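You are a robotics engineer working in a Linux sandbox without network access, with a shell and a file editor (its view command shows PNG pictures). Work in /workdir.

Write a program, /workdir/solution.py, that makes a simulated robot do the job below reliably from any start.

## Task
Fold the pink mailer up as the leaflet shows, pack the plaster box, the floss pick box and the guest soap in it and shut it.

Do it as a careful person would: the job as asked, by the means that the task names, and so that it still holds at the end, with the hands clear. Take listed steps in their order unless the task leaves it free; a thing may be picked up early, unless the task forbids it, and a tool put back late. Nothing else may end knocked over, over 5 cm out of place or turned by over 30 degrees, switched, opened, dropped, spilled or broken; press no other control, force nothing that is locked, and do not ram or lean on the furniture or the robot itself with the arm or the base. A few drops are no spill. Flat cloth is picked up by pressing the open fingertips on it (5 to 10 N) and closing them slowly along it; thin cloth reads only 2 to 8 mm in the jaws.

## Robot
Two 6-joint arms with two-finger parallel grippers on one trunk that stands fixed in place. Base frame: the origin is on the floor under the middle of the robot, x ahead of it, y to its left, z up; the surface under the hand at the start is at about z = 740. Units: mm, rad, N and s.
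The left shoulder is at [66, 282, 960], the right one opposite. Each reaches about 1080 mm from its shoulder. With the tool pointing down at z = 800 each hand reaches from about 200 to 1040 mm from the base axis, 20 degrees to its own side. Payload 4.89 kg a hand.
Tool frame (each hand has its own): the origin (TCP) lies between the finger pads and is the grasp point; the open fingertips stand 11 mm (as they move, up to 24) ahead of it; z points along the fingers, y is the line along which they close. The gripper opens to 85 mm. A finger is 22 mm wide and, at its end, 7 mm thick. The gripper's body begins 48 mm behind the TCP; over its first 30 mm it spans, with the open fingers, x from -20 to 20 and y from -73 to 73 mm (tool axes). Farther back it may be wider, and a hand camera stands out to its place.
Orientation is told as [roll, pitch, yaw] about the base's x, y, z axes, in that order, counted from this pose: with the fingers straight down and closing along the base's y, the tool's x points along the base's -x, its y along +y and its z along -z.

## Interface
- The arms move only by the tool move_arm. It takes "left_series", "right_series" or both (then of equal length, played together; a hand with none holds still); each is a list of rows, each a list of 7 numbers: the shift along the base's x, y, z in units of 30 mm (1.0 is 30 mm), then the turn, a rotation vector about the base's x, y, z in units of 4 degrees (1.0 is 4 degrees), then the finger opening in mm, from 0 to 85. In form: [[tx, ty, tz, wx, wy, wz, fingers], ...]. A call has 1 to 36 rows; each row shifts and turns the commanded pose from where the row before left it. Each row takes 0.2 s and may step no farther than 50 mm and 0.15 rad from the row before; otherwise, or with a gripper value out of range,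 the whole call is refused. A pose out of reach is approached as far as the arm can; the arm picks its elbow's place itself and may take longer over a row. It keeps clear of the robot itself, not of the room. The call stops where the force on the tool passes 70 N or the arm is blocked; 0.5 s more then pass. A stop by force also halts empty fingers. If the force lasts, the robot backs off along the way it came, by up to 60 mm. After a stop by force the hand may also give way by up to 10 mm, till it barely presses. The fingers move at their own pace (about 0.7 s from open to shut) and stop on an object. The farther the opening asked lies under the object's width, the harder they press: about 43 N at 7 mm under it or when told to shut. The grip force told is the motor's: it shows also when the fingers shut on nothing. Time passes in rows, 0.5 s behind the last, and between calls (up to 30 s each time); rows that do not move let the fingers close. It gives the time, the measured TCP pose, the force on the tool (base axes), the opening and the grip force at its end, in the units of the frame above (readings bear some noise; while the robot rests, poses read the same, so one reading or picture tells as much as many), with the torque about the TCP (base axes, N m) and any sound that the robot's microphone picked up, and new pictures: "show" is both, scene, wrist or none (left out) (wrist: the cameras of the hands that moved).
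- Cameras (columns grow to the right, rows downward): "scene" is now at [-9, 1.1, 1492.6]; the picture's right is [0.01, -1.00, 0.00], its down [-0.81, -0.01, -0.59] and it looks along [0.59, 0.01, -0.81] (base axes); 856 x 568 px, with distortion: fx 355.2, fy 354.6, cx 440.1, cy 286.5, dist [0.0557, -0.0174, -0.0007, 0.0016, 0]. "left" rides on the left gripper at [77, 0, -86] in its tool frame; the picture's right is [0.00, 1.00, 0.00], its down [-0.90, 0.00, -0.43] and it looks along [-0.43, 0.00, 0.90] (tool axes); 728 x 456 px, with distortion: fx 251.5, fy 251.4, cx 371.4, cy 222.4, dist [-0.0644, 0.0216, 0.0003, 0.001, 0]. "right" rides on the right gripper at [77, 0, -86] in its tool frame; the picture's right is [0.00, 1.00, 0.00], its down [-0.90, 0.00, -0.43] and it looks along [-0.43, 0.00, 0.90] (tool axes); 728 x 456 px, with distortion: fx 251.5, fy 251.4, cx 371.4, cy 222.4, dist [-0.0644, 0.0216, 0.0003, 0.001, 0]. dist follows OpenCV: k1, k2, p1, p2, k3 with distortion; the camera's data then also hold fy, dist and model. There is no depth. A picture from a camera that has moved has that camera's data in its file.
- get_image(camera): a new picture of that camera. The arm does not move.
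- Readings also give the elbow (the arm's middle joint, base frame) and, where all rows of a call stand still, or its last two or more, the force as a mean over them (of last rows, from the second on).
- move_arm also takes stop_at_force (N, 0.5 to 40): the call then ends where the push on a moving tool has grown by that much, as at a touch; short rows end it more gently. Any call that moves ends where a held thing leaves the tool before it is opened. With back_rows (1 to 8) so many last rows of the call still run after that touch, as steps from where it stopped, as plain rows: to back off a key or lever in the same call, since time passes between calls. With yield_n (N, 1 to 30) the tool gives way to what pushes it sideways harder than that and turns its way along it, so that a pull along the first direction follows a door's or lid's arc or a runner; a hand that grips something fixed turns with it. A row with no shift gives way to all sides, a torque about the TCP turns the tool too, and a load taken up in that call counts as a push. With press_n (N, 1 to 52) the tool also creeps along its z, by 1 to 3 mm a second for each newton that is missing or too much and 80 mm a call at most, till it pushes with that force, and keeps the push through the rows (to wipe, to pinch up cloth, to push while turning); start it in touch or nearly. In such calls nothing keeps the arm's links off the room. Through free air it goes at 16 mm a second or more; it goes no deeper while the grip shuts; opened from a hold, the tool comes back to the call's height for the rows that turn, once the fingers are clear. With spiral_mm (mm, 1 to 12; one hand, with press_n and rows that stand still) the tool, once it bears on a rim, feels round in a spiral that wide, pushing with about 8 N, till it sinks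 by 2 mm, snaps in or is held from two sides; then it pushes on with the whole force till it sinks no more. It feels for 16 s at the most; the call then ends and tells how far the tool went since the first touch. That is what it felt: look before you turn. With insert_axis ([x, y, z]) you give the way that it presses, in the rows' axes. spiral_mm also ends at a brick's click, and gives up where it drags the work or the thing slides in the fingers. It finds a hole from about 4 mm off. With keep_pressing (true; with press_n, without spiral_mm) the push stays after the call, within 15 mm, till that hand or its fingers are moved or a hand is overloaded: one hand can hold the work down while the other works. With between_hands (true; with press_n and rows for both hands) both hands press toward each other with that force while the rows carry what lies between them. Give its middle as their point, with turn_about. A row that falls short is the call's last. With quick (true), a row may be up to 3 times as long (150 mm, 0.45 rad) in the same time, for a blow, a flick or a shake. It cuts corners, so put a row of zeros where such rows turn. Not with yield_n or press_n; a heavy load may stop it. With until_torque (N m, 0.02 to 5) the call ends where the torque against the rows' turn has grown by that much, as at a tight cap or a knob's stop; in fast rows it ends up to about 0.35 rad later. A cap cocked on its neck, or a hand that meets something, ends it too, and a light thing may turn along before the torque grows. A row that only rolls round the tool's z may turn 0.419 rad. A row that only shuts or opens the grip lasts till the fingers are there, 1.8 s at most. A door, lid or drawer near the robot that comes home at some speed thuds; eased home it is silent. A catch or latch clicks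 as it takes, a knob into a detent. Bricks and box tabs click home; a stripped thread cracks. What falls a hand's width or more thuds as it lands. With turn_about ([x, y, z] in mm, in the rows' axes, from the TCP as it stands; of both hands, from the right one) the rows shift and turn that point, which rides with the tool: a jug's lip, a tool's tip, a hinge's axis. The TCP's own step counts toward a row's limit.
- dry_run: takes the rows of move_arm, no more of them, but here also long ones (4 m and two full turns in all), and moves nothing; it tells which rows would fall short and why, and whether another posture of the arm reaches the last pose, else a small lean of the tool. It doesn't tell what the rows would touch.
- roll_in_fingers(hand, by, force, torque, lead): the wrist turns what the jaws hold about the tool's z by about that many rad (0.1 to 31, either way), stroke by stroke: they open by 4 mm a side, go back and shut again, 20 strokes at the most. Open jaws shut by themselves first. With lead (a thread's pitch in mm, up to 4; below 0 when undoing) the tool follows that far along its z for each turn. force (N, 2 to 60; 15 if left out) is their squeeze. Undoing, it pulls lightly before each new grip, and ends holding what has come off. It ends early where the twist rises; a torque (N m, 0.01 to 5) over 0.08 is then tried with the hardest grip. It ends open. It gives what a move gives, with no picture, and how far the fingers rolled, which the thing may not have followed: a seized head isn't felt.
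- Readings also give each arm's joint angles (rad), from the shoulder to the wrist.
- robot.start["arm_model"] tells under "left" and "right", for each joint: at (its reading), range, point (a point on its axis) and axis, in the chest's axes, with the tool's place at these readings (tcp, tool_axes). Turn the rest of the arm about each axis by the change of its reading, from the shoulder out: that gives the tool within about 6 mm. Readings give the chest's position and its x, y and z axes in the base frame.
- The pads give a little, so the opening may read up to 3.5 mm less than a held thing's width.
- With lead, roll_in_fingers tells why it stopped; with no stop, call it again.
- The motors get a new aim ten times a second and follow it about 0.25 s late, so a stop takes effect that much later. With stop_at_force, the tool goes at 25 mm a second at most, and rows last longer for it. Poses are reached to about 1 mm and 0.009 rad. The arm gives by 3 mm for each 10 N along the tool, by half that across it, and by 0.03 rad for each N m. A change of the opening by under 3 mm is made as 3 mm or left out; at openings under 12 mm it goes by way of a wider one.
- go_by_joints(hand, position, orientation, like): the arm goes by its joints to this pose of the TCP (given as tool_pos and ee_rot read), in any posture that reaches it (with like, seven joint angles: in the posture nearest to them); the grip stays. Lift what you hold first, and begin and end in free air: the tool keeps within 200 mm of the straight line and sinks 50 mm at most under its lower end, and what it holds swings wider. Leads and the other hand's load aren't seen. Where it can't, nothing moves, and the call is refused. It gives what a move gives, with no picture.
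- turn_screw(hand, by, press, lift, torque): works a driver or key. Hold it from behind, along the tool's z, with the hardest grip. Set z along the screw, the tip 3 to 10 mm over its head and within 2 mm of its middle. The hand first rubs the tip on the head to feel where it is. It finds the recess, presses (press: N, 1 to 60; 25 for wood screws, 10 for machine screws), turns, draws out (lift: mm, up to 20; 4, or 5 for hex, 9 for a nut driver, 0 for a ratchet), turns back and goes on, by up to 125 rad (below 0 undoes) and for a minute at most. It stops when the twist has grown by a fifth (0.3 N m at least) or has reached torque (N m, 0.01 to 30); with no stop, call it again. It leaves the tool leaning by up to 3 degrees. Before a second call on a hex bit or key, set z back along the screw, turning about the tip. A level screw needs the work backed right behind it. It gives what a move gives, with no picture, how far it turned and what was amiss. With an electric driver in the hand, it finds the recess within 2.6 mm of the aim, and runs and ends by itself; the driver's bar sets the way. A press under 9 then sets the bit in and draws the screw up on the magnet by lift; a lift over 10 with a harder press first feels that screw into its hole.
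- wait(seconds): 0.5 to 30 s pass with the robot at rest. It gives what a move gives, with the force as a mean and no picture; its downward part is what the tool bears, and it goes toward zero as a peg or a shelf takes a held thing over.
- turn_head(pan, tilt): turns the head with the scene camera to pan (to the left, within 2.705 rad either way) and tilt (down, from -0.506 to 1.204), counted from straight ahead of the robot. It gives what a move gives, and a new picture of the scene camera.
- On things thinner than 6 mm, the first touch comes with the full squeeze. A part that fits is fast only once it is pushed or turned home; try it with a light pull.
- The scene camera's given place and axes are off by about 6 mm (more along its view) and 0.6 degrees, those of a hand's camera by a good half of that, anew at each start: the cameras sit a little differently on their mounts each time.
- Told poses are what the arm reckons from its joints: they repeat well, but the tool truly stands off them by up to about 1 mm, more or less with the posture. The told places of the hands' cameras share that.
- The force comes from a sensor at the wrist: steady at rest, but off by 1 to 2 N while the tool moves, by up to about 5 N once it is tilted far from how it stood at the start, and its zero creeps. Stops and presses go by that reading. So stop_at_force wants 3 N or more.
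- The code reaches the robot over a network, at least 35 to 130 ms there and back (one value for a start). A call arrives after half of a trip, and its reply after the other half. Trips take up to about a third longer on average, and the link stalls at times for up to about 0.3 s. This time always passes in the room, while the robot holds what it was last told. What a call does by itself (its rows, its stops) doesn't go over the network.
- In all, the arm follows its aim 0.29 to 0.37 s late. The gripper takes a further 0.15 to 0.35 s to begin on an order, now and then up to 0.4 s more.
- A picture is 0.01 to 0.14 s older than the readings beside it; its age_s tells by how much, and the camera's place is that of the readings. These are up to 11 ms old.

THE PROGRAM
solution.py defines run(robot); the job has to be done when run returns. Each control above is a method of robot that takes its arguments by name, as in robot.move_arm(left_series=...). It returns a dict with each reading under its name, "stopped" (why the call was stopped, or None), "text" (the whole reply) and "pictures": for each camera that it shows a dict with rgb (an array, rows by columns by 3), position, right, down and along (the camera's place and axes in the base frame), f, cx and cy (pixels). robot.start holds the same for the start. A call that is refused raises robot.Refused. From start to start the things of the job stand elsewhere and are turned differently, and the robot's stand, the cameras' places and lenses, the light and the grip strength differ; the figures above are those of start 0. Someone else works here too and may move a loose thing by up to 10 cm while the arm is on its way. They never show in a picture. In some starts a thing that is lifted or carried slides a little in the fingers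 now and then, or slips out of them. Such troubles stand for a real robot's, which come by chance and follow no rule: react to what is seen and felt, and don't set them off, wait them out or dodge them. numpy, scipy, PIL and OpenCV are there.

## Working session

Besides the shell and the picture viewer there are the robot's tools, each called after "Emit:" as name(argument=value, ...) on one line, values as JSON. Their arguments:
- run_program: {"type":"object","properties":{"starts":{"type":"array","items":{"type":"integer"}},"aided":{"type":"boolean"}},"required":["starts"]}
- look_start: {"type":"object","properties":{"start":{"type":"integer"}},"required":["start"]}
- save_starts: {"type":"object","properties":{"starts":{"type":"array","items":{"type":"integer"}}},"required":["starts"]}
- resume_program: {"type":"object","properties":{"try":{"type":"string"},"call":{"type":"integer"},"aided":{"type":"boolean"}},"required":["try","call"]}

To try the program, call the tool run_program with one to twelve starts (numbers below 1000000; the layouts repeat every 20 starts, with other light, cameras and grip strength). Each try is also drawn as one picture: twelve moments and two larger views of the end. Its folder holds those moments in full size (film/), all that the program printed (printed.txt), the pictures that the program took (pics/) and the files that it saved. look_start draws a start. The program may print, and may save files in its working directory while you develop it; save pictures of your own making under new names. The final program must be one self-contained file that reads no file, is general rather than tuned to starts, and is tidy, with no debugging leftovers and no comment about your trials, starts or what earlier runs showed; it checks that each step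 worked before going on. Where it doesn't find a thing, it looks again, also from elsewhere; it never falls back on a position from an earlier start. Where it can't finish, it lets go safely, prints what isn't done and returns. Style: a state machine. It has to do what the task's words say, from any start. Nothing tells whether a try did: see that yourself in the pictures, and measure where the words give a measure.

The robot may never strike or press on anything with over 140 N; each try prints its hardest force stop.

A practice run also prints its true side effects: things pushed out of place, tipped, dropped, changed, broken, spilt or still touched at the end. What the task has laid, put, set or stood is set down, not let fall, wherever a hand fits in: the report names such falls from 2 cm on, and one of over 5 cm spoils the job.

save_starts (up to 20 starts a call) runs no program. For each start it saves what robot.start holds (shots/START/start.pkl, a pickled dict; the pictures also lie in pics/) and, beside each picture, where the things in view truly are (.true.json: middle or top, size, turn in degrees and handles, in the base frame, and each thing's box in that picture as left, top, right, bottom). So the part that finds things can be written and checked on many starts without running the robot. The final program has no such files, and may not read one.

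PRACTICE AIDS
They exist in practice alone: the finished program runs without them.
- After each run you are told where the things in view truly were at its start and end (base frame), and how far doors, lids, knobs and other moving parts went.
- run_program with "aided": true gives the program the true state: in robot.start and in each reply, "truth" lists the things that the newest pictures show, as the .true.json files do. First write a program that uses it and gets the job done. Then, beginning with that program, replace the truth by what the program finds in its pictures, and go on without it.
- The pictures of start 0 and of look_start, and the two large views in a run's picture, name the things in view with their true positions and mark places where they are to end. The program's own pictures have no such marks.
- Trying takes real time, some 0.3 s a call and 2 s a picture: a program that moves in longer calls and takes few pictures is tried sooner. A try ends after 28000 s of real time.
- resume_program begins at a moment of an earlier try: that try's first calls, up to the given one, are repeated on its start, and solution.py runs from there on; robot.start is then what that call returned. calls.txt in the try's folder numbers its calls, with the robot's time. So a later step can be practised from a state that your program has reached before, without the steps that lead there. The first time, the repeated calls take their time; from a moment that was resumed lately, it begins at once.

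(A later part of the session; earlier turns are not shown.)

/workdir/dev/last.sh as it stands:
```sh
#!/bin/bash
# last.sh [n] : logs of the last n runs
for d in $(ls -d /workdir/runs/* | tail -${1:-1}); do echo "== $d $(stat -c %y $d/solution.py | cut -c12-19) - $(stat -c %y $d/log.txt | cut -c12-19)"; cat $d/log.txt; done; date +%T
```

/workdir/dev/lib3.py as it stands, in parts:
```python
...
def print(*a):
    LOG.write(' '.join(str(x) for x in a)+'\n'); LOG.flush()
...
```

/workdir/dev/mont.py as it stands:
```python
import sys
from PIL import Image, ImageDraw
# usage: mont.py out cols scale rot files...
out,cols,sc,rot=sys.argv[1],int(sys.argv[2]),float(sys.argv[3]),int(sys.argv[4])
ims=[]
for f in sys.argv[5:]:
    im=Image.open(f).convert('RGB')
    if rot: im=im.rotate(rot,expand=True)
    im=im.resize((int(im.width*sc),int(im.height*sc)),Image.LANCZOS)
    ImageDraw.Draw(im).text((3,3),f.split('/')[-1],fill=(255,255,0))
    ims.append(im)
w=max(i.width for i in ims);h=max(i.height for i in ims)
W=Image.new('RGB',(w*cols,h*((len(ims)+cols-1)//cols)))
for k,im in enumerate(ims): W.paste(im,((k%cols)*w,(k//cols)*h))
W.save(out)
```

Emit:
run_program(starts=[0,20,40,60], aided=true)

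```text
start 0: the program ran to its end; ended at 144 s after 82 calls; force stops 1, the hardest at 70 N; side effects: mailer is still touched; mailer right side is still touched; mailer right inner is still touched; picture: runs/013_start0/film.png
truly, at the start (base frame, mm): pink mailer middle [506.0, 311.0, 741.0], turned -90.0 degrees; plaster box middle [592.0, -132.0, 752.0], turned 140.0 degrees; pink mailer inside top [510.0, 311.0, 743.0], turned -90.0 degrees; floss pick box middle [542.0, -198.0, 752.0], turned 143.0 degrees; guest soap middle [492.0, -264.0, 753.0], turned 146.0 degrees; order tray middle [542.0, -198.0, 746.0], turned 143.0 degrees; pink mailer back wall middle [606.0, 311.0, 741.0], turned to -0.0 degrees (shut 90.0, open 0.0); grey tub middle [568.0, -475.0, 760.0], turned -90.0 degrees; pink mailer right back ear middle [605.0, 188.0, 741.0], turned to 0.0 degrees (shut 90.0, open 0.0); pink mailer right outer wall middle [507.0, 174.0, 741.0], turned to -0.0 degrees (shut 90.0, open 0.0); pink mailer front wall middle [406.0, 310.0, 741.0], turned to 0.0 degrees (shut 90.0, open 0.0); pink mailer left back ear middle [604.0, 434.0, 741.0], turned to 0.0 degrees (shut 90.0, open 0.0); pink mailer left outer wall middle [505.0, 448.0, 741.0], turned to 0.0 degrees (shut 90.0, open 0.0); pink mailer lid middle [704.0, 312.0, 741.0], turned to 0.0 degrees (shut 90.0, open 0.0); pink mailer right wall top middle [507.0, 132.0, 741.0], turned to 0.0 degrees (shut 90.0, open 0.0); pink mailer right front ear middle [408.0, 187.0, 741.0], turned to -0.0 degrees (shut 90.0, open 0.0)
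truly, at the end (base frame, mm): pink mailer middle [513.0, 308.0, 741.0], turned -89.0 degrees; pink mailer inside top [517.0, 308.0, 743.0], turned -89.0 degrees; pink mailer right wall top middle [515.0, 213.0, 822.0], turned to 22.7 degrees (shut 90.0, open 0.0); pink mailer right inner wall middle [514.0, 242.0, 798.0], turned to 109.5 degrees (shut 90.0, open 0.0); pink mailer right outer wall middle [515.0, 210.0, 780.0], turned to 91.5 degrees (shut 90.0, open 0.0); pink mailer right front ear middle [468.0, 214.0, 786.0], turned to 94.1 degrees (shut 90.0, open 0.0); pink mailer left outer wall middle [511.0, 445.0, 742.0], turned to 0.2 degrees (shut 90.0, open 0.0); pink mailer left front ear middle [438.0, 429.0, 777.0], turned to -0.9 degrees (shut 90.0, open 0.0); pink mailer front wall middle [440.0, 307.0, 778.0], turned to 71.5 degrees (shut 90.0, open 0.0); pink mailer left wall top middle [511.0, 487.0, 742.0], turned to 1.1 degrees (shut 90.0, open 0.0); pink mailer left back ear middle [610.0, 432.0, 742.0], turned to 1.2 degrees (shut 90.0, open 0.0); pink mailer back wall middle [614.0, 309.0, 742.0], turned to 0.0 degrees (shut 90.0, open 0.0); pink mailer right back ear middle [614.0, 187.0, 742.0], turned to 0.1 degrees (shut 90.0, open 0.0); pink mailer left inner wall middle [510.0, 528.0, 743.0], turned to 0.1 degrees (shut 90.0, open 0.0); pink mailer left lid wing middle [710.0, 427.0, 742.0], turned to 1.3 degrees (shut 90.0, open 0.0); pink mailer lid middle [712.0, 311.0, 742.0], turned to -0.0 degrees (shut 90.0, open 0.0)
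truly, parts that move: pink mailer back wall turns from 90 (shut) to 0 (open) degrees: -0 at the start, -0 to -0 on the way, 0 at the end; pink mailer right back ear turns from 90 (shut) to 0 (open) degrees: 0 at the start, 0 to 0.1 on the way, 0.1 at the end; pink mailer right outer wall turns from 90 (shut) to 0 (open) degrees: -0 at the start, -0.1 to 94.6 on the way, 91.5 at the end; pink mailer front wall turns from 90 (shut) to 0 (open) degrees: 0 at the start, 0 to 138.8 on the way, 71.5 at the end; pink mailer left back ear turns from 90 (shut) to 0 (open) degrees: 0 at the start, 0 to 1.2 on the way, 1.2 at the end; pink mailer left outer wall turns from 90 (shut) to 0 (open) degrees: 0 at the start, 0 to 0.3 on the way, 0.2 at the end; pink mailer lid turns from 90 (shut) to 0 (open) degrees: 0 at the start, 0 to 0 on the way, -0 at the end; pink mailer right wall top turns from 90 (shut) to 0 (open) degrees: 0 at the start, 0 to 24.8 on the way, 22.7 at the end

start 20: the program ran to its end; ended at 144 s after 84 calls; force stops 1, the hardest at 70 N; side effects: mailer flap is still touched; picture: runs/013_start20/film.png
truly, at the start (base frame, mm): pink mailer middle [506.0, 311.0, 741.0], turned -90.0 degrees; plaster box middle [592.0, -132.0, 752.0], turned 140.0 degrees; pink mailer inside top [510.0, 311.0, 743.0], turned -90.0 degrees; floss pick box middle [542.0, -198.0, 752.0], turned 143.0 degrees; guest soap middle [492.0, -264.0, 753.0], turned 146.0 degrees; order tray middle [542.0, -198.0, 746.0], turned 143.0 degrees; pink mailer left lid wing middle [703.0, 428.0, 741.0], turned to 0.0 degrees (shut 90.0, open 0.0); pink mailer left back ear middle [604.0, 434.0, 741.0], turned to 0.0 degrees (shut 90.0, open 0.0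); pink mailer lid middle [704.0, 312.0, 741.0], turned to 0.0 degrees (shut 90.0, open 0.0); pink mailer back wall middle [606.0, 311.0, 741.0], turned to -0.0 degrees (shut 90.0, open 0.0); pink mailer tuck flap middle [799.0, 312.0, 741.0], turned to -0.0 degrees (shut 90.0, open 0.0); pink mailer left outer wall middle [505.0, 448.0, 741.0], turned to 0.0 degrees (shut 90.0, open 0.0); pink mailer left wall top middle [505.0, 490.0, 741.0], turned to 0.0 degrees (shut 90.0, open 0.0); pink mailer right lid wing middle [705.0, 196.0, 741.0], turned to 0.0 degrees (shut 90.0, open 0.0); pink mailer right back ear middle [605.0, 188.0, 741.0], turned to 0.0 degrees (shut 90.0, open 0.0); pink mailer left inner wall middle [505.0, 531.0, 741.0], turned to 0.0 degrees (shut 90.0, open 0.0)
truly, at the end (base frame, mm): pink mailer middle [516.0, 351.0, 742.0], turned -95.0 degrees; plaster box middle [592.0, -132.0, 752.0], turned 140.0 degrees; pink mailer inside top [520.0, 350.0, 743.0], turned -95.0 degrees; floss pick box middle [542.0, -198.0, 752.0], turned 143.0 degrees; pink mailer front wall middle [417.0, 359.0, 743.0], turned to 0.3 degrees (shut 90.0, open 0.0); pink mailer tuck flap middle [554.0, 348.0, 846.0], turned to 68.0 degrees (shut 90.0, open 0.0); pink mailer left outer wall middle [527.0, 487.0, 742.0], turned to 0.0 degrees (shut 90.0, open 0.0); pink mailer back wall middle [615.0, 342.0, 747.0], turned to 8.9 degrees (shut 90.0, open 0.0); pink mailer lid middle [620.0, 342.0, 803.0], turned to 114.7 degrees (shut 90.0, open 0.0); pink mailer left front ear middle [428.0, 481.0, 743.0], turned to 0.0 degrees (shut 90.0, open 0.0); pink mailer right lid wing middle [602.0, 229.0, 797.0], turned to 21.4 degrees (shut 90.0, open 0.0); pink mailer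 left back ear middle [624.0, 465.0, 747.0], turned to 0.0 degrees (shut 90.0, open 0.0); pink mailer left lid wing middle [631.0, 458.0, 803.0], turned to -1.0 degrees (shut 90.0, open 0.0); pink mailer left wall top middle [531.0, 529.0, 742.0], turned to -0.0 degrees (shut 90.0, open 0.0); pink mailer right outer wall middle [505.0, 214.0, 742.0], turned to 0.0 degrees (shut 90.0, open 0.0); pink mailer right wall top middle [501.0, 172.0, 742.0], turned to 0.6 degrees (shut 90.0, open 0.0)
truly, parts that move: pink mailer left lid wing turns from 90 (shut) to 0 (open) degrees: 0 at the start, -9 to 0 on the way, -1 at the end; pink mailer left back ear turns from 90 (shut) to 0 (open) degrees: 0 at the start, 0 to 0.1 on the way, 0 at the end; pink mailer lid turns from 90 (shut) to 0 (open) degrees: 0 at the start, 0 to 138.8 on the way, 114.7 at the end; pink mailer back wall turns from 90 (shut) to 0 (open) degrees: -0 at the start, -0 to 62 on the way, 8.9 at the end; pink mailer tuck flap turns from 90 (shut) to 0 (open) degrees: -0 at the start, -0 to 88.3 on the way, 68 at the end; pink mailer left outer wall turns from 90 (shut) to 0 (open) degrees: 0 at the start, 0 to 0 on the way, 0 at the end; pink mailer left wall top turns from 90 (shut) to 0 (open) degrees: 0 at the start, 0 to 0 on the way, -0 at the end; pink mailer right lid wing turns from 90 (shut) to 0 (open) degrees: 0 at the start, -8.9 to 37.6 on the way, 21.4 at the end

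start 40: the program ran to its end; ended at 150 s after 84 calls; force stops 0; side effects: mailer is still touched; picture: runs/013_start40/film.png
truly, at the start (base frame, mm): pink mailer middle [506.0, 311.0, 741.0], turned -90.0 degrees; plaster box middle [592.0, -132.0, 752.0], turned 140.0 degrees; pink mailer inside top [510.0, 311.0, 743.0], turned -90.0 degrees; floss pick box middle [542.0, -198.0, 752.0], turned 143.0 degrees; guest soap middle [492.0, -264.0, 753.0], turned 146.0 degrees; pink mailer back wall middle [606.0, 311.0, 741.0], turned to -0.0 degrees (shut 90.0, open 0.0); pink mailer front wall middle [406.0, 310.0, 741.0], turned to 0.0 degrees (shut 90.0, open 0.0); pink mailer right outer wall middle [507.0, 174.0, 741.0], turned to -0.0 degrees (shut 90.0, open 0.0); pink mailer right back ear middle [605.0, 188.0, 741.0], turned to 0.0 degrees (shut 90.0, open 0.0); pink mailer left outer wall middle [505.0, 448.0, 741.0], turned to 0.0 degrees (shut 90.0, open 0.0); pink mailer right front ear middle [408.0, 187.0, 741.0], turned to -0.0 degrees (shut 90.0, open 0.0); pink mailer left back ear middle [604.0, 434.0, 741.0], turned to 0.0 degrees (shut 90.0, open 0.0); pink mailer right wall top middle [507.0, 132.0, 741.0], turned to 0.0 degrees (shut 90.0, open 0.0); pink mailer left front ear middle [407.0, 433.0, 741.0], turned to -0.0 degrees (shut 90.0, open 0.0); pink mailer lid middle [704.0, 312.0, 741.0], turned to 0.0 degrees (shut 90.0, open 0.0); pink mailer left wall top middle [505.0, 490.0, 741.0], turned to 0.0 degrees (shut 90.0, open 0.0)
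truly, at the end (base frame, mm): pink mailer middle [512.0, 312.0, 741.0], turned -90.0 degrees; plaster box middle [592.0, -132.0, 752.0], turned 140.0 degrees; pink mailer inside top [516.0, 312.0, 743.0], turned -90.0 degrees; floss pick box middle [542.0, -198.0, 752.0], turned 143.0 degrees; pink mailer right inner wall middle [513.0, 194.0, 827.0], turned to 72.5 degrees (shut 90.0, open 0.0); pink mailer left outer wall middle [511.0, 449.0, 742.0], turned to 0.0 degrees (shut 90.0, open 0.0); pink mailer left front ear middle [441.0, 435.0, 778.0], turned to -0.9 degrees (shut 90.0, open 0.0); pink mailer front wall middle [442.0, 312.0, 779.0], turned to 77.6 degrees (shut 90.0, open 0.0); pink mailer right wall top middle [513.0, 163.0, 803.0], turned to 25.8 degrees (shut 90.0, open 0.0); pink mailer left back ear middle [610.0, 436.0, 742.0], turned to 0.0 degrees (shut 90.0, open 0.0); pink mailer left wall top middle [511.0, 491.0, 742.0], turned to 0.0 degrees (shut 90.0, open 0.0); pink mailer back wall middle [612.0, 313.0, 741.0], turned to -0.0 degrees (shut 90.0, open 0.0); pink mailer right front ear middle [470.0, 216.0, 784.0], turned to 87.5 degrees (shut 90.0, open 0.0); pink mailer right outer wall middle [513.0, 189.0, 771.0], turned to 49.4 degrees (shut 90.0, open 0.0); pink mailer left inner wall middle [510.0, 532.0, 742.0], turned to -0.0 degrees (shut 90.0, open 0.0); pink mailer right back ear middle [611.0, 190.0, 742.0], turned to 0.1 degrees (shut 90.0, open 0.0)
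truly, parts that move: pink mailer back wall turns from 90 (shut) to 0 (open) degrees: -0 at the start, -0 to -0 on the way, -0 at the end; pink mailer front wall turns from 90 (shut) to 0 (open) degrees: 0 at the start, 0 to 139.2 on the way, 77.6 at the end; pink mailer right outer wall turns from 90 (shut) to 0 (open) degrees: -0 at the start, -0.1 to 94.5 on the way, 49.4 at the end; pink mailer right back ear turns from 90 (shut) to 0 (open) degrees: 0 at the start, 0 to 0.1 on the way, 0.1 at the end; pink mailer left outer wall turns from 90 (shut) to 0 (open) degrees: 0 at the start, 0 to 0 on the way, 0 at the end; pink mailer right front ear turns from 90 (shut) to 0 (open) degrees: -0 at the start, -5.4 to 172 on the way, 87.5 at the end; pink mailer left back ear turns from 90 (shut) to 0 (open) degrees: 0 at the start, 0 to 0 on the way, 0 at the end; pink mailer right wall top turns from 90 (shut) to 0 (open) degrees: 0 at the start, 0 to 54.5 on the way, 25.8 at the end

start 60: the program ran to its end; ended at 148 s after 86 calls; force stops 0; side effects: mailer is still touched; picture: runs/013_start60/film.png
truly, at the start (base frame, mm): pink mailer middle [506.0, 311.0, 741.0], turned -90.0 degrees; plaster box middle [592.0, -132.0, 752.0], turned 140.0 degrees; pink mailer inside top [510.0, 311.0, 743.0], turned -90.0 degrees; floss pick box middle [542.0, -198.0, 752.0], turned 143.0 degrees; guest soap middle [492.0, -264.0, 753.0], turned 146.0 degrees; pink mailer back wall middle [606.0, 311.0, 741.0], turned to -0.0 degrees (shut 90.0, open 0.0); pink mailer lid middle [704.0, 312.0, 741.0], turned to 0.0 degrees (shut 90.0, open 0.0); order tray middle [542.0, -198.0, 746.0], turned 143.0 degrees; pink mailer right back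 ear middle [605.0, 188.0, 741.0], turned to 0.0 degrees (shut 90.0, open 0.0); pink mailer right lid wing middle [705.0, 196.0, 741.0], turned to 0.0 degrees (shut 90.0, open 0.0); pink mailer left back ear middle [604.0, 434.0, 741.0], turned to 0.0 degrees (shut 90.0, open 0.0); pink mailer left lid wing middle [703.0, 428.0, 741.0], turned to 0.0 degrees (shut 90.0, open 0.0); pink mailer tuck flap middle [799.0, 312.0, 741.0], turned to -0.0 degrees (shut 90.0, open 0.0); pink mailer right outer wall middle [507.0, 174.0, 741.0], turned to -0.0 degrees (shut 90.0, open 0.0); pink mailer left outer wall middle [505.0, 448.0, 741.0], turned to 0.0 degrees (shut 90.0, open 0.0); pink mailer right wall top middle [507.0, 132.0, 741.0], turned to 0.0 degrees (shut 90.0, open 0.0)
truly, at the end (base frame, mm): pink mailer middle [513.0, 313.0, 741.0], turned -90.0 degrees; plaster box middle [592.0, -132.0, 752.0], turned 140.0 degrees; pink mailer inside top [517.0, 313.0, 743.0], turned -90.0 degrees; floss pick box middle [542.0, -198.0, 752.0], turned 143.0 degrees; pink mailer left outer wall middle [512.0, 450.0, 742.0], turned to 0.0 degrees (shut 90.0, open 0.0); pink mailer front wall middle [443.0, 313.0, 779.0], turned to 77.1 degrees (shut 90.0, open 0.0); pink mailer left front ear middle [442.0, 435.0, 778.0], turned to -0.7 degrees (shut 90.0, open 0.0); pink mailer left back ear middle [611.0, 437.0, 742.0], turned to 0.1 degrees (shut 90.0, open 0.0); pink mailer left wall top middle [512.0, 492.0, 742.0], turned to 0.0 degrees (shut 90.0, open 0.0); pink mailer back wall middle [613.0, 314.0, 741.0], turned to 0.0 degrees (shut 90.0, open 0.0); pink mailer right front ear middle [471.0, 217.0, 784.0], turned to 88.3 degrees (shut 90.0, open 0.0); pink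 mailer left inner wall middle [511.0, 533.0, 742.0], turned to -0.0 degrees (shut 90.0, open 0.0); pink mailer right outer wall middle [514.0, 176.0, 745.0], turned to 5.2 degrees (shut 90.0, open 0.0); pink mailer right wall top middle [514.0, 135.0, 749.0], turned to -1.7 degrees (shut 90.0, open 0.0); pink mailer right inner wall middle [515.0, 96.0, 763.0], turned to 18.0 degrees (shut 90.0, open 0.0); pink mailer right back ear middle [613.0, 191.0, 742.0], turned to 0.1 degrees (shut 90.0, open 0.0)
truly, parts that move: pink mailer back wall turns from 90 (shut) to 0 (open) degrees: -0 at the start, -0 to -0 on the way, 0 at the end; pink mailer lid turns from 90 (shut) to 0 (open) degrees: 0 at the start, 0 to 0 on the way, -0 at the end; pink mailer right back ear turns from 90 (shut) to 0 (open) degrees: 0 at the start, 0 to 0.1 on the way, 0.1 at the end; pink mailer right lid wing turns from 90 (shut) to 0 (open) degrees: 0 at the start, 0 to 0 on the way, 0 at the end; pink mailer left back ear turns from 90 (shut) to 0 (open) degrees: 0 at the start, 0 to 0.1 on the way, 0.1 at the end; pink mailer left lid wing turns from 90 (shut) to 0 (open) degrees: 0 at the start, 0 to 0 on the way, 0 at the end; pink mailer tuck flap turns from 90 (shut) to 0 (open) degrees: -0 at the start, -0 to -0 on the way, 0 at the end; pink mailer right outer wall turns from 90 (shut) to 0 (open) degrees: -0 at the start, -0.1 to 5.2 on the way, 5.2 at the end
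```

```bash
cd /workdir; dev/last.sh 4 | cut -c1-220 | head -150
```

```text
== /workdir/runs/013_start0 08:24:45 - 08:39:42
4 edge l tip[-149.1  -15.9   -0.3] e[-2.1 -0.2 -0.6] F[-6.8  1.2  1.6] 
5 arc l tip[-116.1  -15.7   56.5] e[ 0.3  0.  -0.5] F[-0.2  0.4 -0.1] 
8 edge l tip[-147.1  -24.5   -0.1] e[-1.5  0.1 -0.3] F[-4.6  0.5  0.2] 
9 edge+ l tip[-147.   -24.5   -0. ] e[-4.6  0.1 -0.2] F[-14.1   1.6   3.2] 
10 arc l tip[-118.5  -24.4   59.2] e[-4.5  0.2  3.3] F[-16.2   2.1  13.5] 
  #11 t=25 front lifted M[509, 312, 741] yaw0 tilt0 F=50
14 edge l tip[333.3 -29.6   2.6] e[0.8 0.2 2.3] F[2.3 1.3 3.2] 
15 edge+ l tip[329.8 -29.8   2.6] e[0.7 0.  2.3] F[3.1 0.3 4.2] 
16 edge+ l tip[326.2 -29.4   2.8] e[0.7 0.4 2.5] F[ 2.6 -0.5  3.3] 
17 edge+ l tip[322.2 -29.7   2.7] e[0.2 0.1 2.4] F[3.1 0.5 3.8] 
18 arc l tip[292.  -29.7  52.1] e[-0.5  0.1 -0.1] F[0.6 0.4 0.1] 
21 edge l tip[334.  -29.9   2.4] e[1.6 0.2 2.3] F[ 3.  -0.2  5.4] 
22 edge+ l tip[329.5 -30.2   2.7] e[ 0.6 -0.1  2.6] F[2.2 0.5 3.1] 
23 edge+ l tip[325.8 -29.7   2.6] e[0.5 0.4 2.5] F[ 3.3 -0.1  3.2] 
24 edge+ l tip[322.  -29.9   2.5] e[0.2 0.2 2.4] F[3.8 0.7 3.8] 
25 arc l tip[290.9 -29.9  51.2] e[-0.9  0.2  0.2] F[ 0.4  0.7 -0.3] 
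  #26 t=57 flap lifted M[509, 312, 741] yaw0 tilt0 F=21
27 None r tip[ 29.7 -45.5  20.3] e[  0.   -0.2 -23.7] F[3.5 0.7 1. ] 
  #31 t=64 rest M[509, 312, 742] yaw0 tilt0 F=21
32 front over l tip[-26.8 -69.7  42.8] e[-1.2  0.2  1.4] F[-4.4  0.9  5.7] 
  #33 t=69 front over M[509, 312, 741] yaw0 tilt0 F=139 lfe=-4 rfe=-5 rwt=1
  #35 t=71 front rest M[509, 312, 742] yaw0 tilt0 F=71 lfe=-1 rfe=-1 rwt=1
37 back up l tip[ 86.9 -59.9 229.3] e[-0.8  0.1 -0.5] F[ 0.2 -0.4 -0.2] 
  #38 t=79 back up M[509, 312, 742] yaw0 tilt0 F=71 lfe=-1 rfe=-1 rwt=1
39 back over l tip[ -3.1 -60.2  56.8] e[-0.2 -0.1 -0.2] F[-3.1 -1.1 -1.2] 
  #40 t=83 back over M[509, 312, 742] yaw0 tilt0 F=71 lfe=-1 rfe=-1 rwt=1
  #45 t=94 back rest M[509, 312, 741] yaw0 tilt0 F=71 lfe=-1 rfe=-1 rwt=1
46 None r tip[  -4.3 -161.4   17.5] e[ -1.1  -0.5 -18.5] F[5.5 0.6 1.1] 
48 ear0 r tip[-123.3 -142.5   24. ] e[1.3 0.1 0. ] F[6.3 0.3 1.6] o59.7 
49 ear r tip[-57.8 -57.3  24.6] e[1.2 0.  0.7] F[ 6.1 -0.8  1.3] o12.3 
  #51 t=105 ear in M[512, 313, 741] yaw1 tilt0 F=85 lfe=-1 rfe=168 rwt=1
  #53 t=107 ear rest M[512, 313, 741] yaw1 tilt0 F=71 lfe=-1 rfe=90 rwt=1
54 ear0 r tip[ 125.6 -142.8   24.7] e[ 1.3 -0.1  0.6] F[5.9 0.1 1.7] o60.4 
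55 ear r tip[ 59.8 -57.1  23.7] e[ 1.2  0.2 -0.2] F[5.9 0.4 1.8] o12.0 
  #57 t=113 ear in M[512, 313, 741] yaw1 tilt0 F=71 lfe=-1 rfe=90 rwt=1
  #59 t=115 ear rest M[512, 313, 741] yaw1 tilt0 F=71 lfe=-1 rfe=90 rwt=1
62 edge r tip[   1.6 -261.5    0.9] e[-0.6  0.  -0.3] F[ 0.1 -0.7 -0.3] 
63 edge+ r tip[   1.6 -260.5    0.5] e[-0.6 -2.3 -0.7] F[ 1.  -8.   1.9] 
64 arc r tip[   1.4 -229.    60.4] e[-0.7 -1.1  0. ] F[-1.7 -3.   1.9] 
  #65 t=129 side lifted M[512, 313, 741] yaw1 tilt0 F=71 lfe=-1 rfe=90 riw=42 rwt=13
66 side up r tip[  -0.7 -142.3  133.7] e[-0.8  0.1  0.3] F[ 0.6 -0.7  0.6] o60.0 
  #68 t=133 side up M[512, 313, 741] yaw1 tilt0 F=71 lfe=-1 rfe=90 riw=44 row=63 rwt=12
69 roll 90 r tip[ -0.8 -79.   86. ] e[-0.9  0.3 -0. ] F[-0.5  0.3  2.1] o66.3 
  #71 t=136 roll 90 M[512, 313, 741] yaw1 tilt0 F=71 lfe=-1 rfe=104 riw=73 row=95 rwt=14
72 roll 170 r tip[  0.1 -79.6  54.1] e[-0.1 10.1 22.2] F[-2.1 18.1 39.2] o36.9 
  #74 t=139 roll 170 M[512, 313, 741] yaw1 tilt0 F=71 lfe=-1 rfe=90 riw=114 row=90 rwt=20
75 pinch l tip[ 1.4 55.9  2.4] e[1.7 1.  0.1] F[-2.5 -0.6 36.1] | r tip[  0.2 -80.6  51.2] e[-0.1 13.8 21.7] F[-0.7 30.7 36.1] o35.1 
  #78 t=142 pinch M[512, 313, 741] yaw1 tilt0 F=71 lfe=-1 rfe=89 riw=113 row=90 rwt=25
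79 open r tip[  2.  -88.7  55.5] e[0. 0. 0.] F[  0.9 -15.2   7.1] o36.5 stopped in row 6 (left hand): the force on the tool passed its limit at 70 N (the readings are from after the stop); the commanded pose is now the m
  #82 t=144 open M[513, 308, 741] yaw1 tilt0 F=72 lbe=1 lfe=-1 llw=1 lwt=1 rfe=94 riw=109 row=91 rwt=23
== /workdir/runs/013_start20 08:24:46 - 08:39:18
4 edge l tip[-148.8  -15.4   -0. ] e[-2.7 -0.1 -0.2] F[-7.9  0.3  0.2] 
5 arc l tip[-116.   -15.2   56.4] e[-0.1  0.1 -0.5] F[-0.5 -0.1  0.3] 
8 edge l tip[-147.3  -24.8   -0.2] e[-1.6 -0.1 -0.5] F[-4.8 -1.2  0.4] 
9 edge+ l tip[-147.2  -24.7   -0.2] e[-4.8  0.  -0.5] F[-11.2  -1.2   2.5] 
10 arc l tip[-112.6  -25.3   56.2] e[ 0.  -0.6  0.2] F[-0.5  0.6 -0.3] 
  #11 t=24 front lifted M[510, 311, 741] yaw0 tilt0 
14 edge l tip[337.7 -29.7   2.1] e[4.8 0.9 1.7] F[16.9 -0.1  0.1] 
15 arc l tip[311.6 -29.5  55.3] e[2.7 1.1 3. ] F[7.9 1.3 4.5] 
  #16 t=36 flap lifted M[510, 312, 741] yaw0 tilt0 flap=51
17 None r tip[ 30.2 -44.6  17.6] e[  0.8   0.  -25. ] F[ 0.5 -0.5 -0.2] 
  #21 t=43 rest M[502, 312, 742] yaw0 tilt0 
22 front over l tip[-26.4 -69.1  40.9] e[-0.8  0.8 -0.5] F[-0.1  0.   0.4] 
  #23 t=48 front over M[502, 312, 742] yaw0 tilt0 rwt=1
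  #25 t=48 waited M[502, 312, 742] yaw0 tilt0 rwt=1
  #27 t=57 front rest M[502, 312, 742] yaw0 tilt0 rwt=1
29 back up l tip[ 87.6 -59.9 229.8] e[-0.2  0.1 -0. ] F[1.3 0.5 1.3] 
  #30 t=66 back up M[502, 312, 742] yaw0 tilt0 B=62 flap=41 lid=22 rwt=1
31 back over l tip[ -5.8 -59.6  57.9] e[-2.7  0.4  0.7] F[-4.8 -2.2  6. ] 
  #32 t=69 back over M[502, 312, 742] yaw0 tilt0 B=39 flap=25 lid=138 llw=-6 rlw=-6 rwt=1
  #38 t=81 back rest M[502, 312, 741] yaw0 tilt0 flap=67 rwt=1
39 None r tip[   4.3 -161.4   15.7] e[  0.6  -0.3 -18.9] F[ 1.  -0.6 -0.5] 
41 ear0 r tip[-124.5 -142.7   24. ] e[-0.   0.  -0.1] F[ 1.7 -1.4  0.4] o60.5 
42 ear r tip[-59.1 -58.   23.8] e[-0.2 -0.7 -0.1] F[ 2.6 -1.2  0.2] o11.9 
  #44 t=92 ear in M[502, 312, 741] yaw0 tilt0 flap=70 lid=115 llw=-1 rwt=1
  #46 t=93 ear rest M[502, 312, 741] yaw0 tilt0 flap=70 lid=115 llw=-1 rwt=1
47 ear0 r tip[ 124.2 -142.7   24. ] e[-0.1 -0.1 -0.1] F[ 1.5 -1.4 -0.1] o59.8 
48 ear r tip[  63.8 -126.5   25.2] e[0. 0. 0.] F[ 1.5 -1.7 -0.2] o59.8 stopped in row 9 (left hand): the force on the tool passed its limit at 70 N (the readings are from after the stop); the commanded pose is now the me
  #50 t=98 ear in M[502, 316, 741] yaw0 tilt0 B=4 flap=79 rlw=37 rwt=1
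  #52 t=100 ear rest M[486, 363, 741] yaw-7 tilt0 flap=88 lid=108 llw=-1 rlw=21 rwt=1
55 edge r tip[   0.2 -261.1   -0.2] e[-0.7 -0.3  0.1] F[0.5 0.  0.4] 
56 edge+ r tip[  -0.4 -258.1   -0.2] e[-1.3 -0.8  0.1] F[ 0.8 -0.4  0.8] 
57 edge+ r tip[  -0.1 -254.1   -0. ] e[-1.  -0.3  0.3] F[ 0.  -0.2  0.3] 
58 edge+ r tip[   0.1 -251.1   -0.3] e[-0.8 -0.8  0. ] F[0.4 0.2 0.3] 
59 arc r tip[   0.1 -217.9   58.6] e[-0.8 -0.8 -0.3] F[ 0.3 -0.4 -0.6] 
62 edge r tip[  -1.3 -261.5   -0.2] e[-0.1  0.2  0.1] F[-0.4  0.4  0. ] 
63 edge+ r tip[  -1.3 -258.    -0.4] e[-0.1  0.2 -0.1] F[-0.2 -0.7  0.4] 
64 edge+ r tip[  -0.7 -255.    -0.3] e[ 0.5 -0.3  0. ] F[0.1 0.5 0.8] 
65 edge+ r tip[  -0.6 -251.1   -0.3] e[0.6 0.1 0. ] F[-0.3  0.1  0. ] 
66 arc r tip[  -0.7 -216.8   57.7] e[ 0.5  0.2 -0.2] F[ 0.4 -0.7  0.1] 
  #67 t=130 side lifted M[488, 363, 743] yaw-7 tilt1 B=1 flap=83 lid=109 llw=-1 rwt=1
68 side up r tip[  -0.1 -141.5  133.3] e[-0.2  0.8  0. ] F[ 0.1 -0.1  0.3] o59.8 
  #70 t=134 side up M[489, 362, 743] yaw-7 tilt1 B=1 flap=82 lid=110 llw=-1 rlw=21 rwt=1
71 roll 90 r tip[  0.2 -78.8  86.2] e[0.1 0.5 0.3] F[0.  0.2 0.8] o66.0 
  #73 t=136 roll 90 M[489, 362, 743] yaw-7 tilt1 B=1 flap=81 lid=110 llw=-1 rlw=21 rwt=1
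74 roll 170 r tip[  0.  -90.2  30.6] e[-0.1  0.3  0. ] F[-0.1  0.4  0.1] o19.7 
  #76 t=139 roll 170 M[516, 351, 742] yaw-5 tilt0 B=9 flap=69 lid=114 llw=-1 rlw=21
77 pinch l tip[ 0.5 55.9  4.8] e[0.9 1.1 2. ] F[-0.8  0.5  1.5] | r tip[  0.5 -95.6  28.7] e[0.4 0.  0.2] F[0.8 0.3 0.5] 
  #80 t=141 pinch M[516, 351, 742] yaw-5 tilt0 B=9 flap=69 lid=114 llw=-1 rlw=21
81 open r tip[  0.5 -95.3 139.3] e[0.3 0.2 0.8] F[-0.1  0.6  0. ] o29.9 
  #84 t=144 open M[516, 351, 742] yaw-5 tilt0 B=9 flap=68 lid=115 llw=-1 rlw=21
== /workdir/runs/013_start40 08:24:42 - 08:40:19
4 edge l tip[-149.6  -15.7   -0.2] e[-3.4  0.3 -0.1] F[-8.1  0.5  1.7] 
5 arc l tip[-115.8  -14.8   56.3] e[ 0.2  1.2 -0.3] F[ 0.   0.1 -0.4] 
8 edge l tip[-147.4  -24.2   -0.3] e[-2.2 -0.2 -0.3] F[-3.7  0.1  0.1] 
9 edge+ l tip[-147.3  -24.2   -0.2] e[-5.3 -0.2 -0.2] F[-13.5   0.7   2.8] 
10 arc l tip[-115.   -23.7   56. ] e[-1.9  0.3  0.3] F[-5.2  1.   1.8] 
  #11 t=25 front lifted M[510, 312, 741] yaw0 tilt0 F=54
14 edge l tip[333.2 -30.1   2.2] e[1.3 0.1 2.4] F[3.1 0.4 3.8] 
15 edge+ l tip[329.1 -29.8   2.2] e[0.7 0.4 2.4] F[ 2.  -0.1  3.2] 
16 edge+ l tip[325.7 -29.9   2.2] e[0.8 0.3 2.4] F[1.9 0.2 3.3] 
17 edge+ l tip[321.8 -29.6   2.3] e[0.4 0.6 2.5] F[ 2.3 -0.2  3.4] 
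18 arc l tip[291.4 -30.1  51.5] e[-0.2  0.1 -0.2] F[ 0.4 -0.1  0. ] 
21 edge l tip[333.5 -29.4   1.9] e[1.  0.7 2.1] F[ 2.9 -0.3  4.7] 
22 edge+ l tip[329.9 -29.9   2.1] e[0.9 0.2 2.3] F[2.3 0.8 3.6] 
23 edge+ l tip[326.2 -29.5   2.2] e[0.7 0.6 2.4] F[ 2.2 -0.5  3.3] 
24 edge+ l tip[322.2 -29.8   2.2] e[0.2 0.3 2.4] F[3.  0.1 4. ] 
25 arc l tip[290.9 -29.3  50.4] e[-0.7  0.8 -0.3] F[ 0.8  0.  -0.1] 
  #26 t=57 flap lifted M[510, 312, 741] yaw0 tilt0 F=23
27 None r tip[ 29.9 -45.5  19. ] e[ -0.1   0.  -24. ] F[0.8 1.3 0.5] 
  #31 t=64 rest M[510, 312, 742] yaw0 tilt0 F=23
32 front over l tip[-27.2 -69.3  42.3] e[-1.6  0.7  0.9] F[-5.8  0.6  4.6] 
  #33 t=69 front over M[510, 312, 741] yaw0 tilt0 F=139 lfe=-5 rfe=-5 rwt=1
34 again l tip[-27.9 -69.5  42.2] e[-2.3  0.5  0.8] F[-6.3  0.4  3.4] 
35 again l tip[-27.4 -69.4  41.8] e[-1.8  0.6  0.4] F[-7.   0.6  3.8] 
  #36 t=75 again M[510, 312, 741] yaw0 tilt0 F=139 lfe=-5 rfe=-5 rwt=1
  #38 t=76 front rest M[510, 312, 742] yaw0 tilt0 F=77 lfe=-1 rfe=-1 rwt=1
40 back up l tip[ 87.3 -59.4 229.4] e[-0.5  0.6 -0.4] F[ 0.  -0.2 -0.2] 
  #41 t=85 back up M[510, 312, 742] yaw0 tilt0 F=77 lfe=-1 rfe=-1 rwt=1
42 back over l tip[ -3.4 -59.6  56.7] e[-0.4  0.4 -0.4] F[-0.1  0.1 -2.3] 
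  #43 t=89 back over M[510, 312, 742] yaw0 tilt0 F=77 lfe=-1 rfe=-1 rwt=1
  #48 t=100 back rest M[510, 312, 741] yaw0 tilt0 F=77 lfe=-1 rfe=-1 rwt=1
49 None r tip[  -3.6 -160.9   15.9] e[  0.    0.  -19.3] F[1.3 1.5 0.8] 
51 ear0 r tip[-124.7 -142.3   25.1] e[-0.2  0.3  1. ] F[1.4 1.6 1.2] o60.0 
52 ear r tip[-59.3 -57.   25. ] e[-0.5  0.3  1. ] F[1.5 2.7 2.4] o9.2 
  #54 t=111 ear in M[511, 312, 741] yaw0 tilt0 F=85 lfe=-1 rfe=170 rwt=1
  #56 t=113 ear rest M[511, 312, 741] yaw0 tilt0 F=77 lfe=-1 rfe=92 rwt=1
57 ear0 r tip[ 124.2 -142.3   24.9] e[-0.1  0.5  0.9] F[1.2 1.6 2. ] o60.4 
58 ear r tip[ 58.4 -57.8  24.9] e[-0.3 -0.5  1. ] F[1.  1.5 1.4] o12.0 
  #60 t=119 ear in M[511, 312, 741] yaw0 tilt0 F=77 lfe=-1 rfe=92 rwt=1
  #62 t=121 ear rest M[511, 312, 741] yaw0 tilt0 F=77 lfe=-1 rfe=92 rwt=1
65 edge r tip[   0.1 -262.5   -0.4] e[-0.2 -1.7 -1. ] F[-1.6 -5.1  0.3] 
66 arc r tip[   0.3 -230.7   59.4] e[ 0.1 -1.1 -0.4] F[-0.9 -3.4  2. ] 
  #67 t=133 side lifted M[512, 312, 741] yaw0 tilt0 F=77 lfe=-1 rfe=92 riw=39 rwt=16
68 side up r tip[  -0.4 -142.6  132.8] e[-0.5 -0.2 -0.7] F[-0.1 -1.1  1.6] o60.4 
  #70 t=137 side up M[512, 313, 741] yaw0 tilt0 F=77 lfe=-1 rfe=92 riw=39 row=65 rwt=14
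71 roll 90 r tip[ -0.4 -79.4  86.3] e[-0.5 -0.2  0.3] F[-0.4 -1.2  2.5] o66.4 
  #73 t=140 roll 90 M[512, 313, 741] yaw0 tilt0 F=77 lfe=-1 rfe=110 riw=66 row=94 rwt=18
74 roll 170 r tip[  0.2 -84.3  40.9] e[0.  5.7 9.7] F[-0.3 12.1 19.7] o30.0 
```

```bash
cd /workdir && dev/last.sh 2 | cut -c1-200 | tail -62; ls runs/013_start0/pics | grep png | tr '\n' ' '
```

```text
74 roll 170 r tip[  0.2 -84.3  40.9] e[0.  5.7 9.7] F[-0.3 12.1 19.7] o30.0 
  #76 t=144 roll 170 M[512, 313, 741] yaw0 tilt0 F=77 lfe=-1 rfe=90 riw=120 row=90 rwt=32
77 pinch l tip[ 0.6 56.3  2.1] e[ 1.1  0.7 -0.1] F[-4.7 -0.3 33.7] | r tip[  0.3 -94.5  32.3] e[0.1 1.1 4.1] F[-0.1  1.7  8.5] o9.2 
  #80 t=146 pinch M[512, 313, 741] yaw0 tilt0 F=78 lfe=-1 rfe=90 riw=125 row=90 rwt=54
81 open r tip[ -0.5 -96.2 138.1] e[-0.6 -0.6 -0.4] F[-0.1  0.   0.4] o29.6 
  #84 t=150 open M[512, 312, 741] yaw0 tilt0 F=78 lfe=-1 rfe=88 riw=72 row=49 rwt=26
== /workdir/runs/013_start60 08:24:46 - 08:39:35
4 edge l tip[-148.3  -15.5   -0.4] e[-1.8 -0.1 -0.6] F[-6.5  1.1  1.1] 
5 arc l tip[-115.3  -15.2   56. ] e[ 0.5  0.2 -0.9] F[-0.4 -0.5  0. ] 
8 edge l tip[-146.9  -24.7   -0.1] e[-2.3 -0.2 -0.3] F[-3.4  0.5  0.3] 
9 edge+ l tip[-146.8  -24.7   -0.5] e[-5.5 -0.2 -0.7] F[-10.2   0.2   2.2] 
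10 arc l tip[-116.   -24.4   59. ] e[-4.6  0.1  3.1] F[-13.5   1.6  12.3] 
  #11 t=24 front lifted M[510, 312, 741] yaw0 tilt0 F=52
14 edge l tip[332.6 -29.1   2.3] e[0.6 0.3 2.4] F[2.5 0.1 3.8] 
15 edge+ l tip[329.2 -29.3   2.3] e[0.7 0.1 2.4] F[2.4 0.6 3.4] 
16 edge+ l tip[325.5 -29.1   2.4] e[0.5 0.3 2.5] F[2.  0.5 3.7] 
17 edge+ l tip[322.4 -29.1   2.2] e[0.9 0.3 2.3] F[3.4 1.1 5.8] 
18 arc l tip[291.1 -29.5  51.7] e[-0.6 -0.1 -0.1] F[1.  0.7 0.2] 
21 edge l tip[332.2 -30.6   2.4] e[0.5 0.3 2.6] F[1.1 0.6 3.8] 
22 edge+ l tip[328.8 -30.9   2.2] e[0.5 0.  2.4] F[ 2.7 -0.6  3.7] 
23 edge+ l tip[325.9 -30.7   2.2] e[1.1 0.2 2.4] F[2.8 0.1 3.1] 
24 edge+ l tip[321.6 -31.2   2.5] e[ 0.3 -0.3  2.7] F[3.3 0.5 4.6] 
25 arc l tip[290.7 -31.2  50.3] e[-0.4 -0.3 -0.4] F[ 0.6  0.1 -0.8] 
  #26 t=58 flap lifted M[511, 312, 741] yaw0 tilt0 F=23
27 None r tip[ 29.8 -45.1  17.6] e[ -0.2  -0.1 -25.7] F[ 0.3 -1.3 -2.1] 
  #31 t=66 rest M[510, 312, 742] yaw0 tilt0 F=23
32 front over l tip[-27.4 -70.1  43.4] e[-1.8 -0.1  2. ] F[-3.9 -0.6  4.2] 
  #33 t=70 front over M[510, 312, 741] yaw0 tilt0 F=138 lfe=-3 rfe=-4 rwt=1
34 hard l tip[-23.4 -70.3  38.7] e[-2.8 -0.3  4.2] F[-9.1  0.3 11.2] 
  #35 t=72 hard M[510, 312, 741] yaw0 tilt0 F=144 lfe=-13 rfe=-13 rwt=1
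  #37 t=75 front rest M[511, 312, 742] yaw0 tilt0 F=77 lfe=-1 rfe=-1 rwt=1
39 back up l tip[ 87.2 -60.5 229.5] e[-0.5 -0.5 -0.3] F[ 0.9 -0.3 -0.8] 
  #40 t=83 back up M[511, 312, 742] yaw0 tilt0 F=77 lfe=-1 rfe=-1 rwt=1
41 back over l tip[ -3.1 -60.5  57.4] e[-0.2 -0.5  0.3] F[ 0.1  0.3 -0.4] 
  #42 t=87 back over M[511, 312, 742] yaw0 tilt0 F=77 lfe=-1 rfe=-1 rwt=1
43 hard l tip[ -9.4 -60.7  48.3] e[ 0.1 -0.7  0.3] F[-0.1 -0.2 -0.3] 
  #44 t=88 hard M[511, 312, 742] yaw0 tilt0 F=77 lfe=-1 rfe=-1 rwt=1
  #49 t=98 back rest M[511, 312, 741] yaw0 tilt0 F=77 lfe=-1 rfe=-1 rwt=1
50 None r tip[  -4.8 -161.8   14.1] e[  0.4  -0.3 -21.1] F[-0.3 -1.4 -3. ] 
52 ear0 r tip[-124.6 -142.4   24.5] e[-0.2  0.3  0.5] F[-0.2 -2.2 -3.5] o60.0 
53 ear r tip[-57.9 -57.2  24.5] e[1.  0.1 0.6] F[ 0.1 -2.2 -4.5] o13.2 
  #55 t=109 ear in M[513, 313, 741] yaw0 tilt0 F=86 lfe=-1 rfe=168 rwt=1
  #57 t=111 ear rest M[513, 313, 741] yaw0 tilt0 F=77 lfe=-1 rfe=92 rwt=1
58 ear0 r tip[ 124.9 -143.2   25.1] e[ 0.5 -0.5  1.1] F[-0.7 -2.2 -3.3] o60.0 
59 ear r tip[ 58.9 -57.8  24.4] e[ 0.1 -0.5  0.5] F[-0.7 -2.3 -3.9] o12.4 
  #61 t=117 ear in M[513, 313, 741] yaw0 tilt0 F=77 lfe=-1 rfe=92 rwt=1
  #63 t=119 ear rest M[513, 313, 741] yaw0 tilt0 F=77 lfe=-1 rfe=92 rwt=1
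66 edge r tip[   1.  -261.9    0.6] e[ 0.3 -1.1  0.4] F[-0.5 -3.6  0.4] 
67 edge+ r tip[   0.9 -261.3   -0. ] e[ 0.2 -3.8 -0.2] F[ -1.  -11.3   2. ] 
68 arc r tip[   0.8 -231.    61.5] e[ 0.1 -2.3  2.1] F[-1.  -6.9  5.7] 
  #69 t=132 side lifted M[513, 313, 741] yaw0 tilt0 F=77 lfe=-1 rfe=92 riw=42 rwt=12
70 side up r tip[   0.1 -142.4  133.6] e[0.1 0.  0.1] F[-0.6 -0.5  0. ] o60.4 
  #72 t=136 side up M[513, 313, 741] yaw0 tilt0 F=77 lfe=-1 rfe=92 riw=18 row=5 rwt=-2
73 roll 90 r tip[  0.2 -79.   85.7] e[ 0.2  0.3 -0.1] F[-0.3 -0.5  0.6] o65.6 
  #75 t=140 roll 90 M[513, 313, 741] yaw0 tilt0 F=77 lfe=-1 rfe=92 riw=18 row=5 rwt=-2
76 roll 170 r tip[ -0.4 -90.2  30.7] e[-0.4  0.3  0.2] F[-0.3 -0.1  0.5] o18.8 
  #78 t=143 roll 170 M[513, 313, 741] yaw0 tilt0 F=77 lfe=-1 rfe=92 riw=18 row=5 rwt=-2
79 pinch l tip[ 0.5 55.9  2.1] e[ 1.8  0.8 -0.3] F[-4.4  0.9 36.2] | r tip[  0.3 -95.4  29. ] e[0.2 0.2 0.7] F[1.1 0.3 1.4] o2.8 
  #82 t=145 pinch M[513, 313, 741] yaw0 tilt0 F=77 lfe=-1 rfe=88 riw=18 row=5 rwt=-2
83 open r tip[  0.  -95.6 138.9] e[-0.1 -0.1  0.4] F[-0.2 -0.2 -0.3] o30.0 
  #86 t=148 open M[513, 313, 741] yaw0 tilt0 F=77 lfe=-1 rfe=88 riw=18 row=5 rwt=-2
08:41:44
000_left.png 000_right.png 000_scene.png 015_scene.png 035_left.png 040_scene.png 041_right.png 043_scene.png 045_scene.png 049_scene.png 051_scene.png 056_scene.png 057_left.png 063_scene.png 064_right.png 066_right.png 070_scene.png 071_right.png 073_right.png 081_scene.png 083_scene.png 084_right.png 086_scene.png 087_right.png 089_scene.png 090_right.png 092_scene.png 093_right.png 094_left.png 096_scene.png 097_right.png 098_left.png 
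```

```bash
cd /workdir
python3 dev/mont.py /tmp/a.png 2 1.0 0 runs/013_start0/pics/087_right.png runs/013_start0/pics/093_right.png runs/013_start0/pics/094_left.png $(ls runs/013_start40/pics/*right.png | tail -2 | head -1)
```

```text
(no output)
```

View /tmp/a.png

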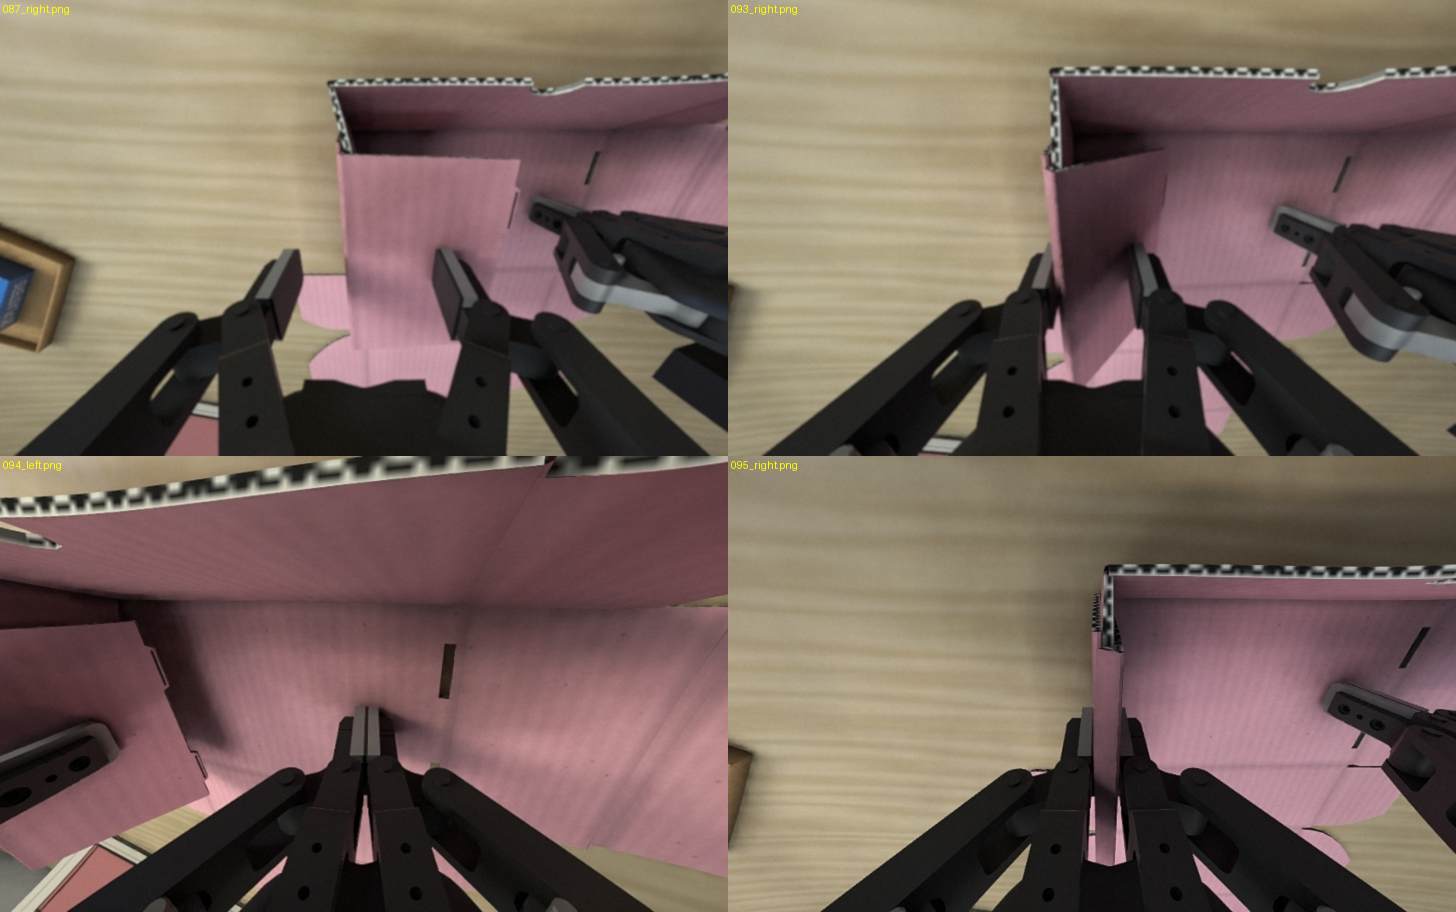

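```bash
cd /workdir && python3 - <<'E'
from PIL import Image
a=Image.open('runs/013_start0/pics/094_left.png').crop((90,150,250,360)).resize((640,840),Image.BICUBIC)
b=Image.open('runs/013_start40/pics/095_right.png').crop((320,90,480,300)).resize((640,840),Image.BICUBIC)
import glob
f=sorted(glob.glob('runs/013_start40/pics/*left.png'));print(f)
c=Image.open(f[-2]).crop((0,90,320,456)).resize((734,840),Image.BICUBIC)
W=Image.new('RGB',(2014,840));W.paste(a,(0,0));W.paste(b,(640,0));W.paste(c,(1280,0));W.save('/tmp/a.png')
E
```

```text
['runs/013_start40/pics/000_left.png', 'runs/013_start40/pics/035_left.png', 'runs/013_start40/pics/061_left.png', 'runs/013_start40/pics/096_left.png', 'runs/013_start40/pics/100_left.png']
```

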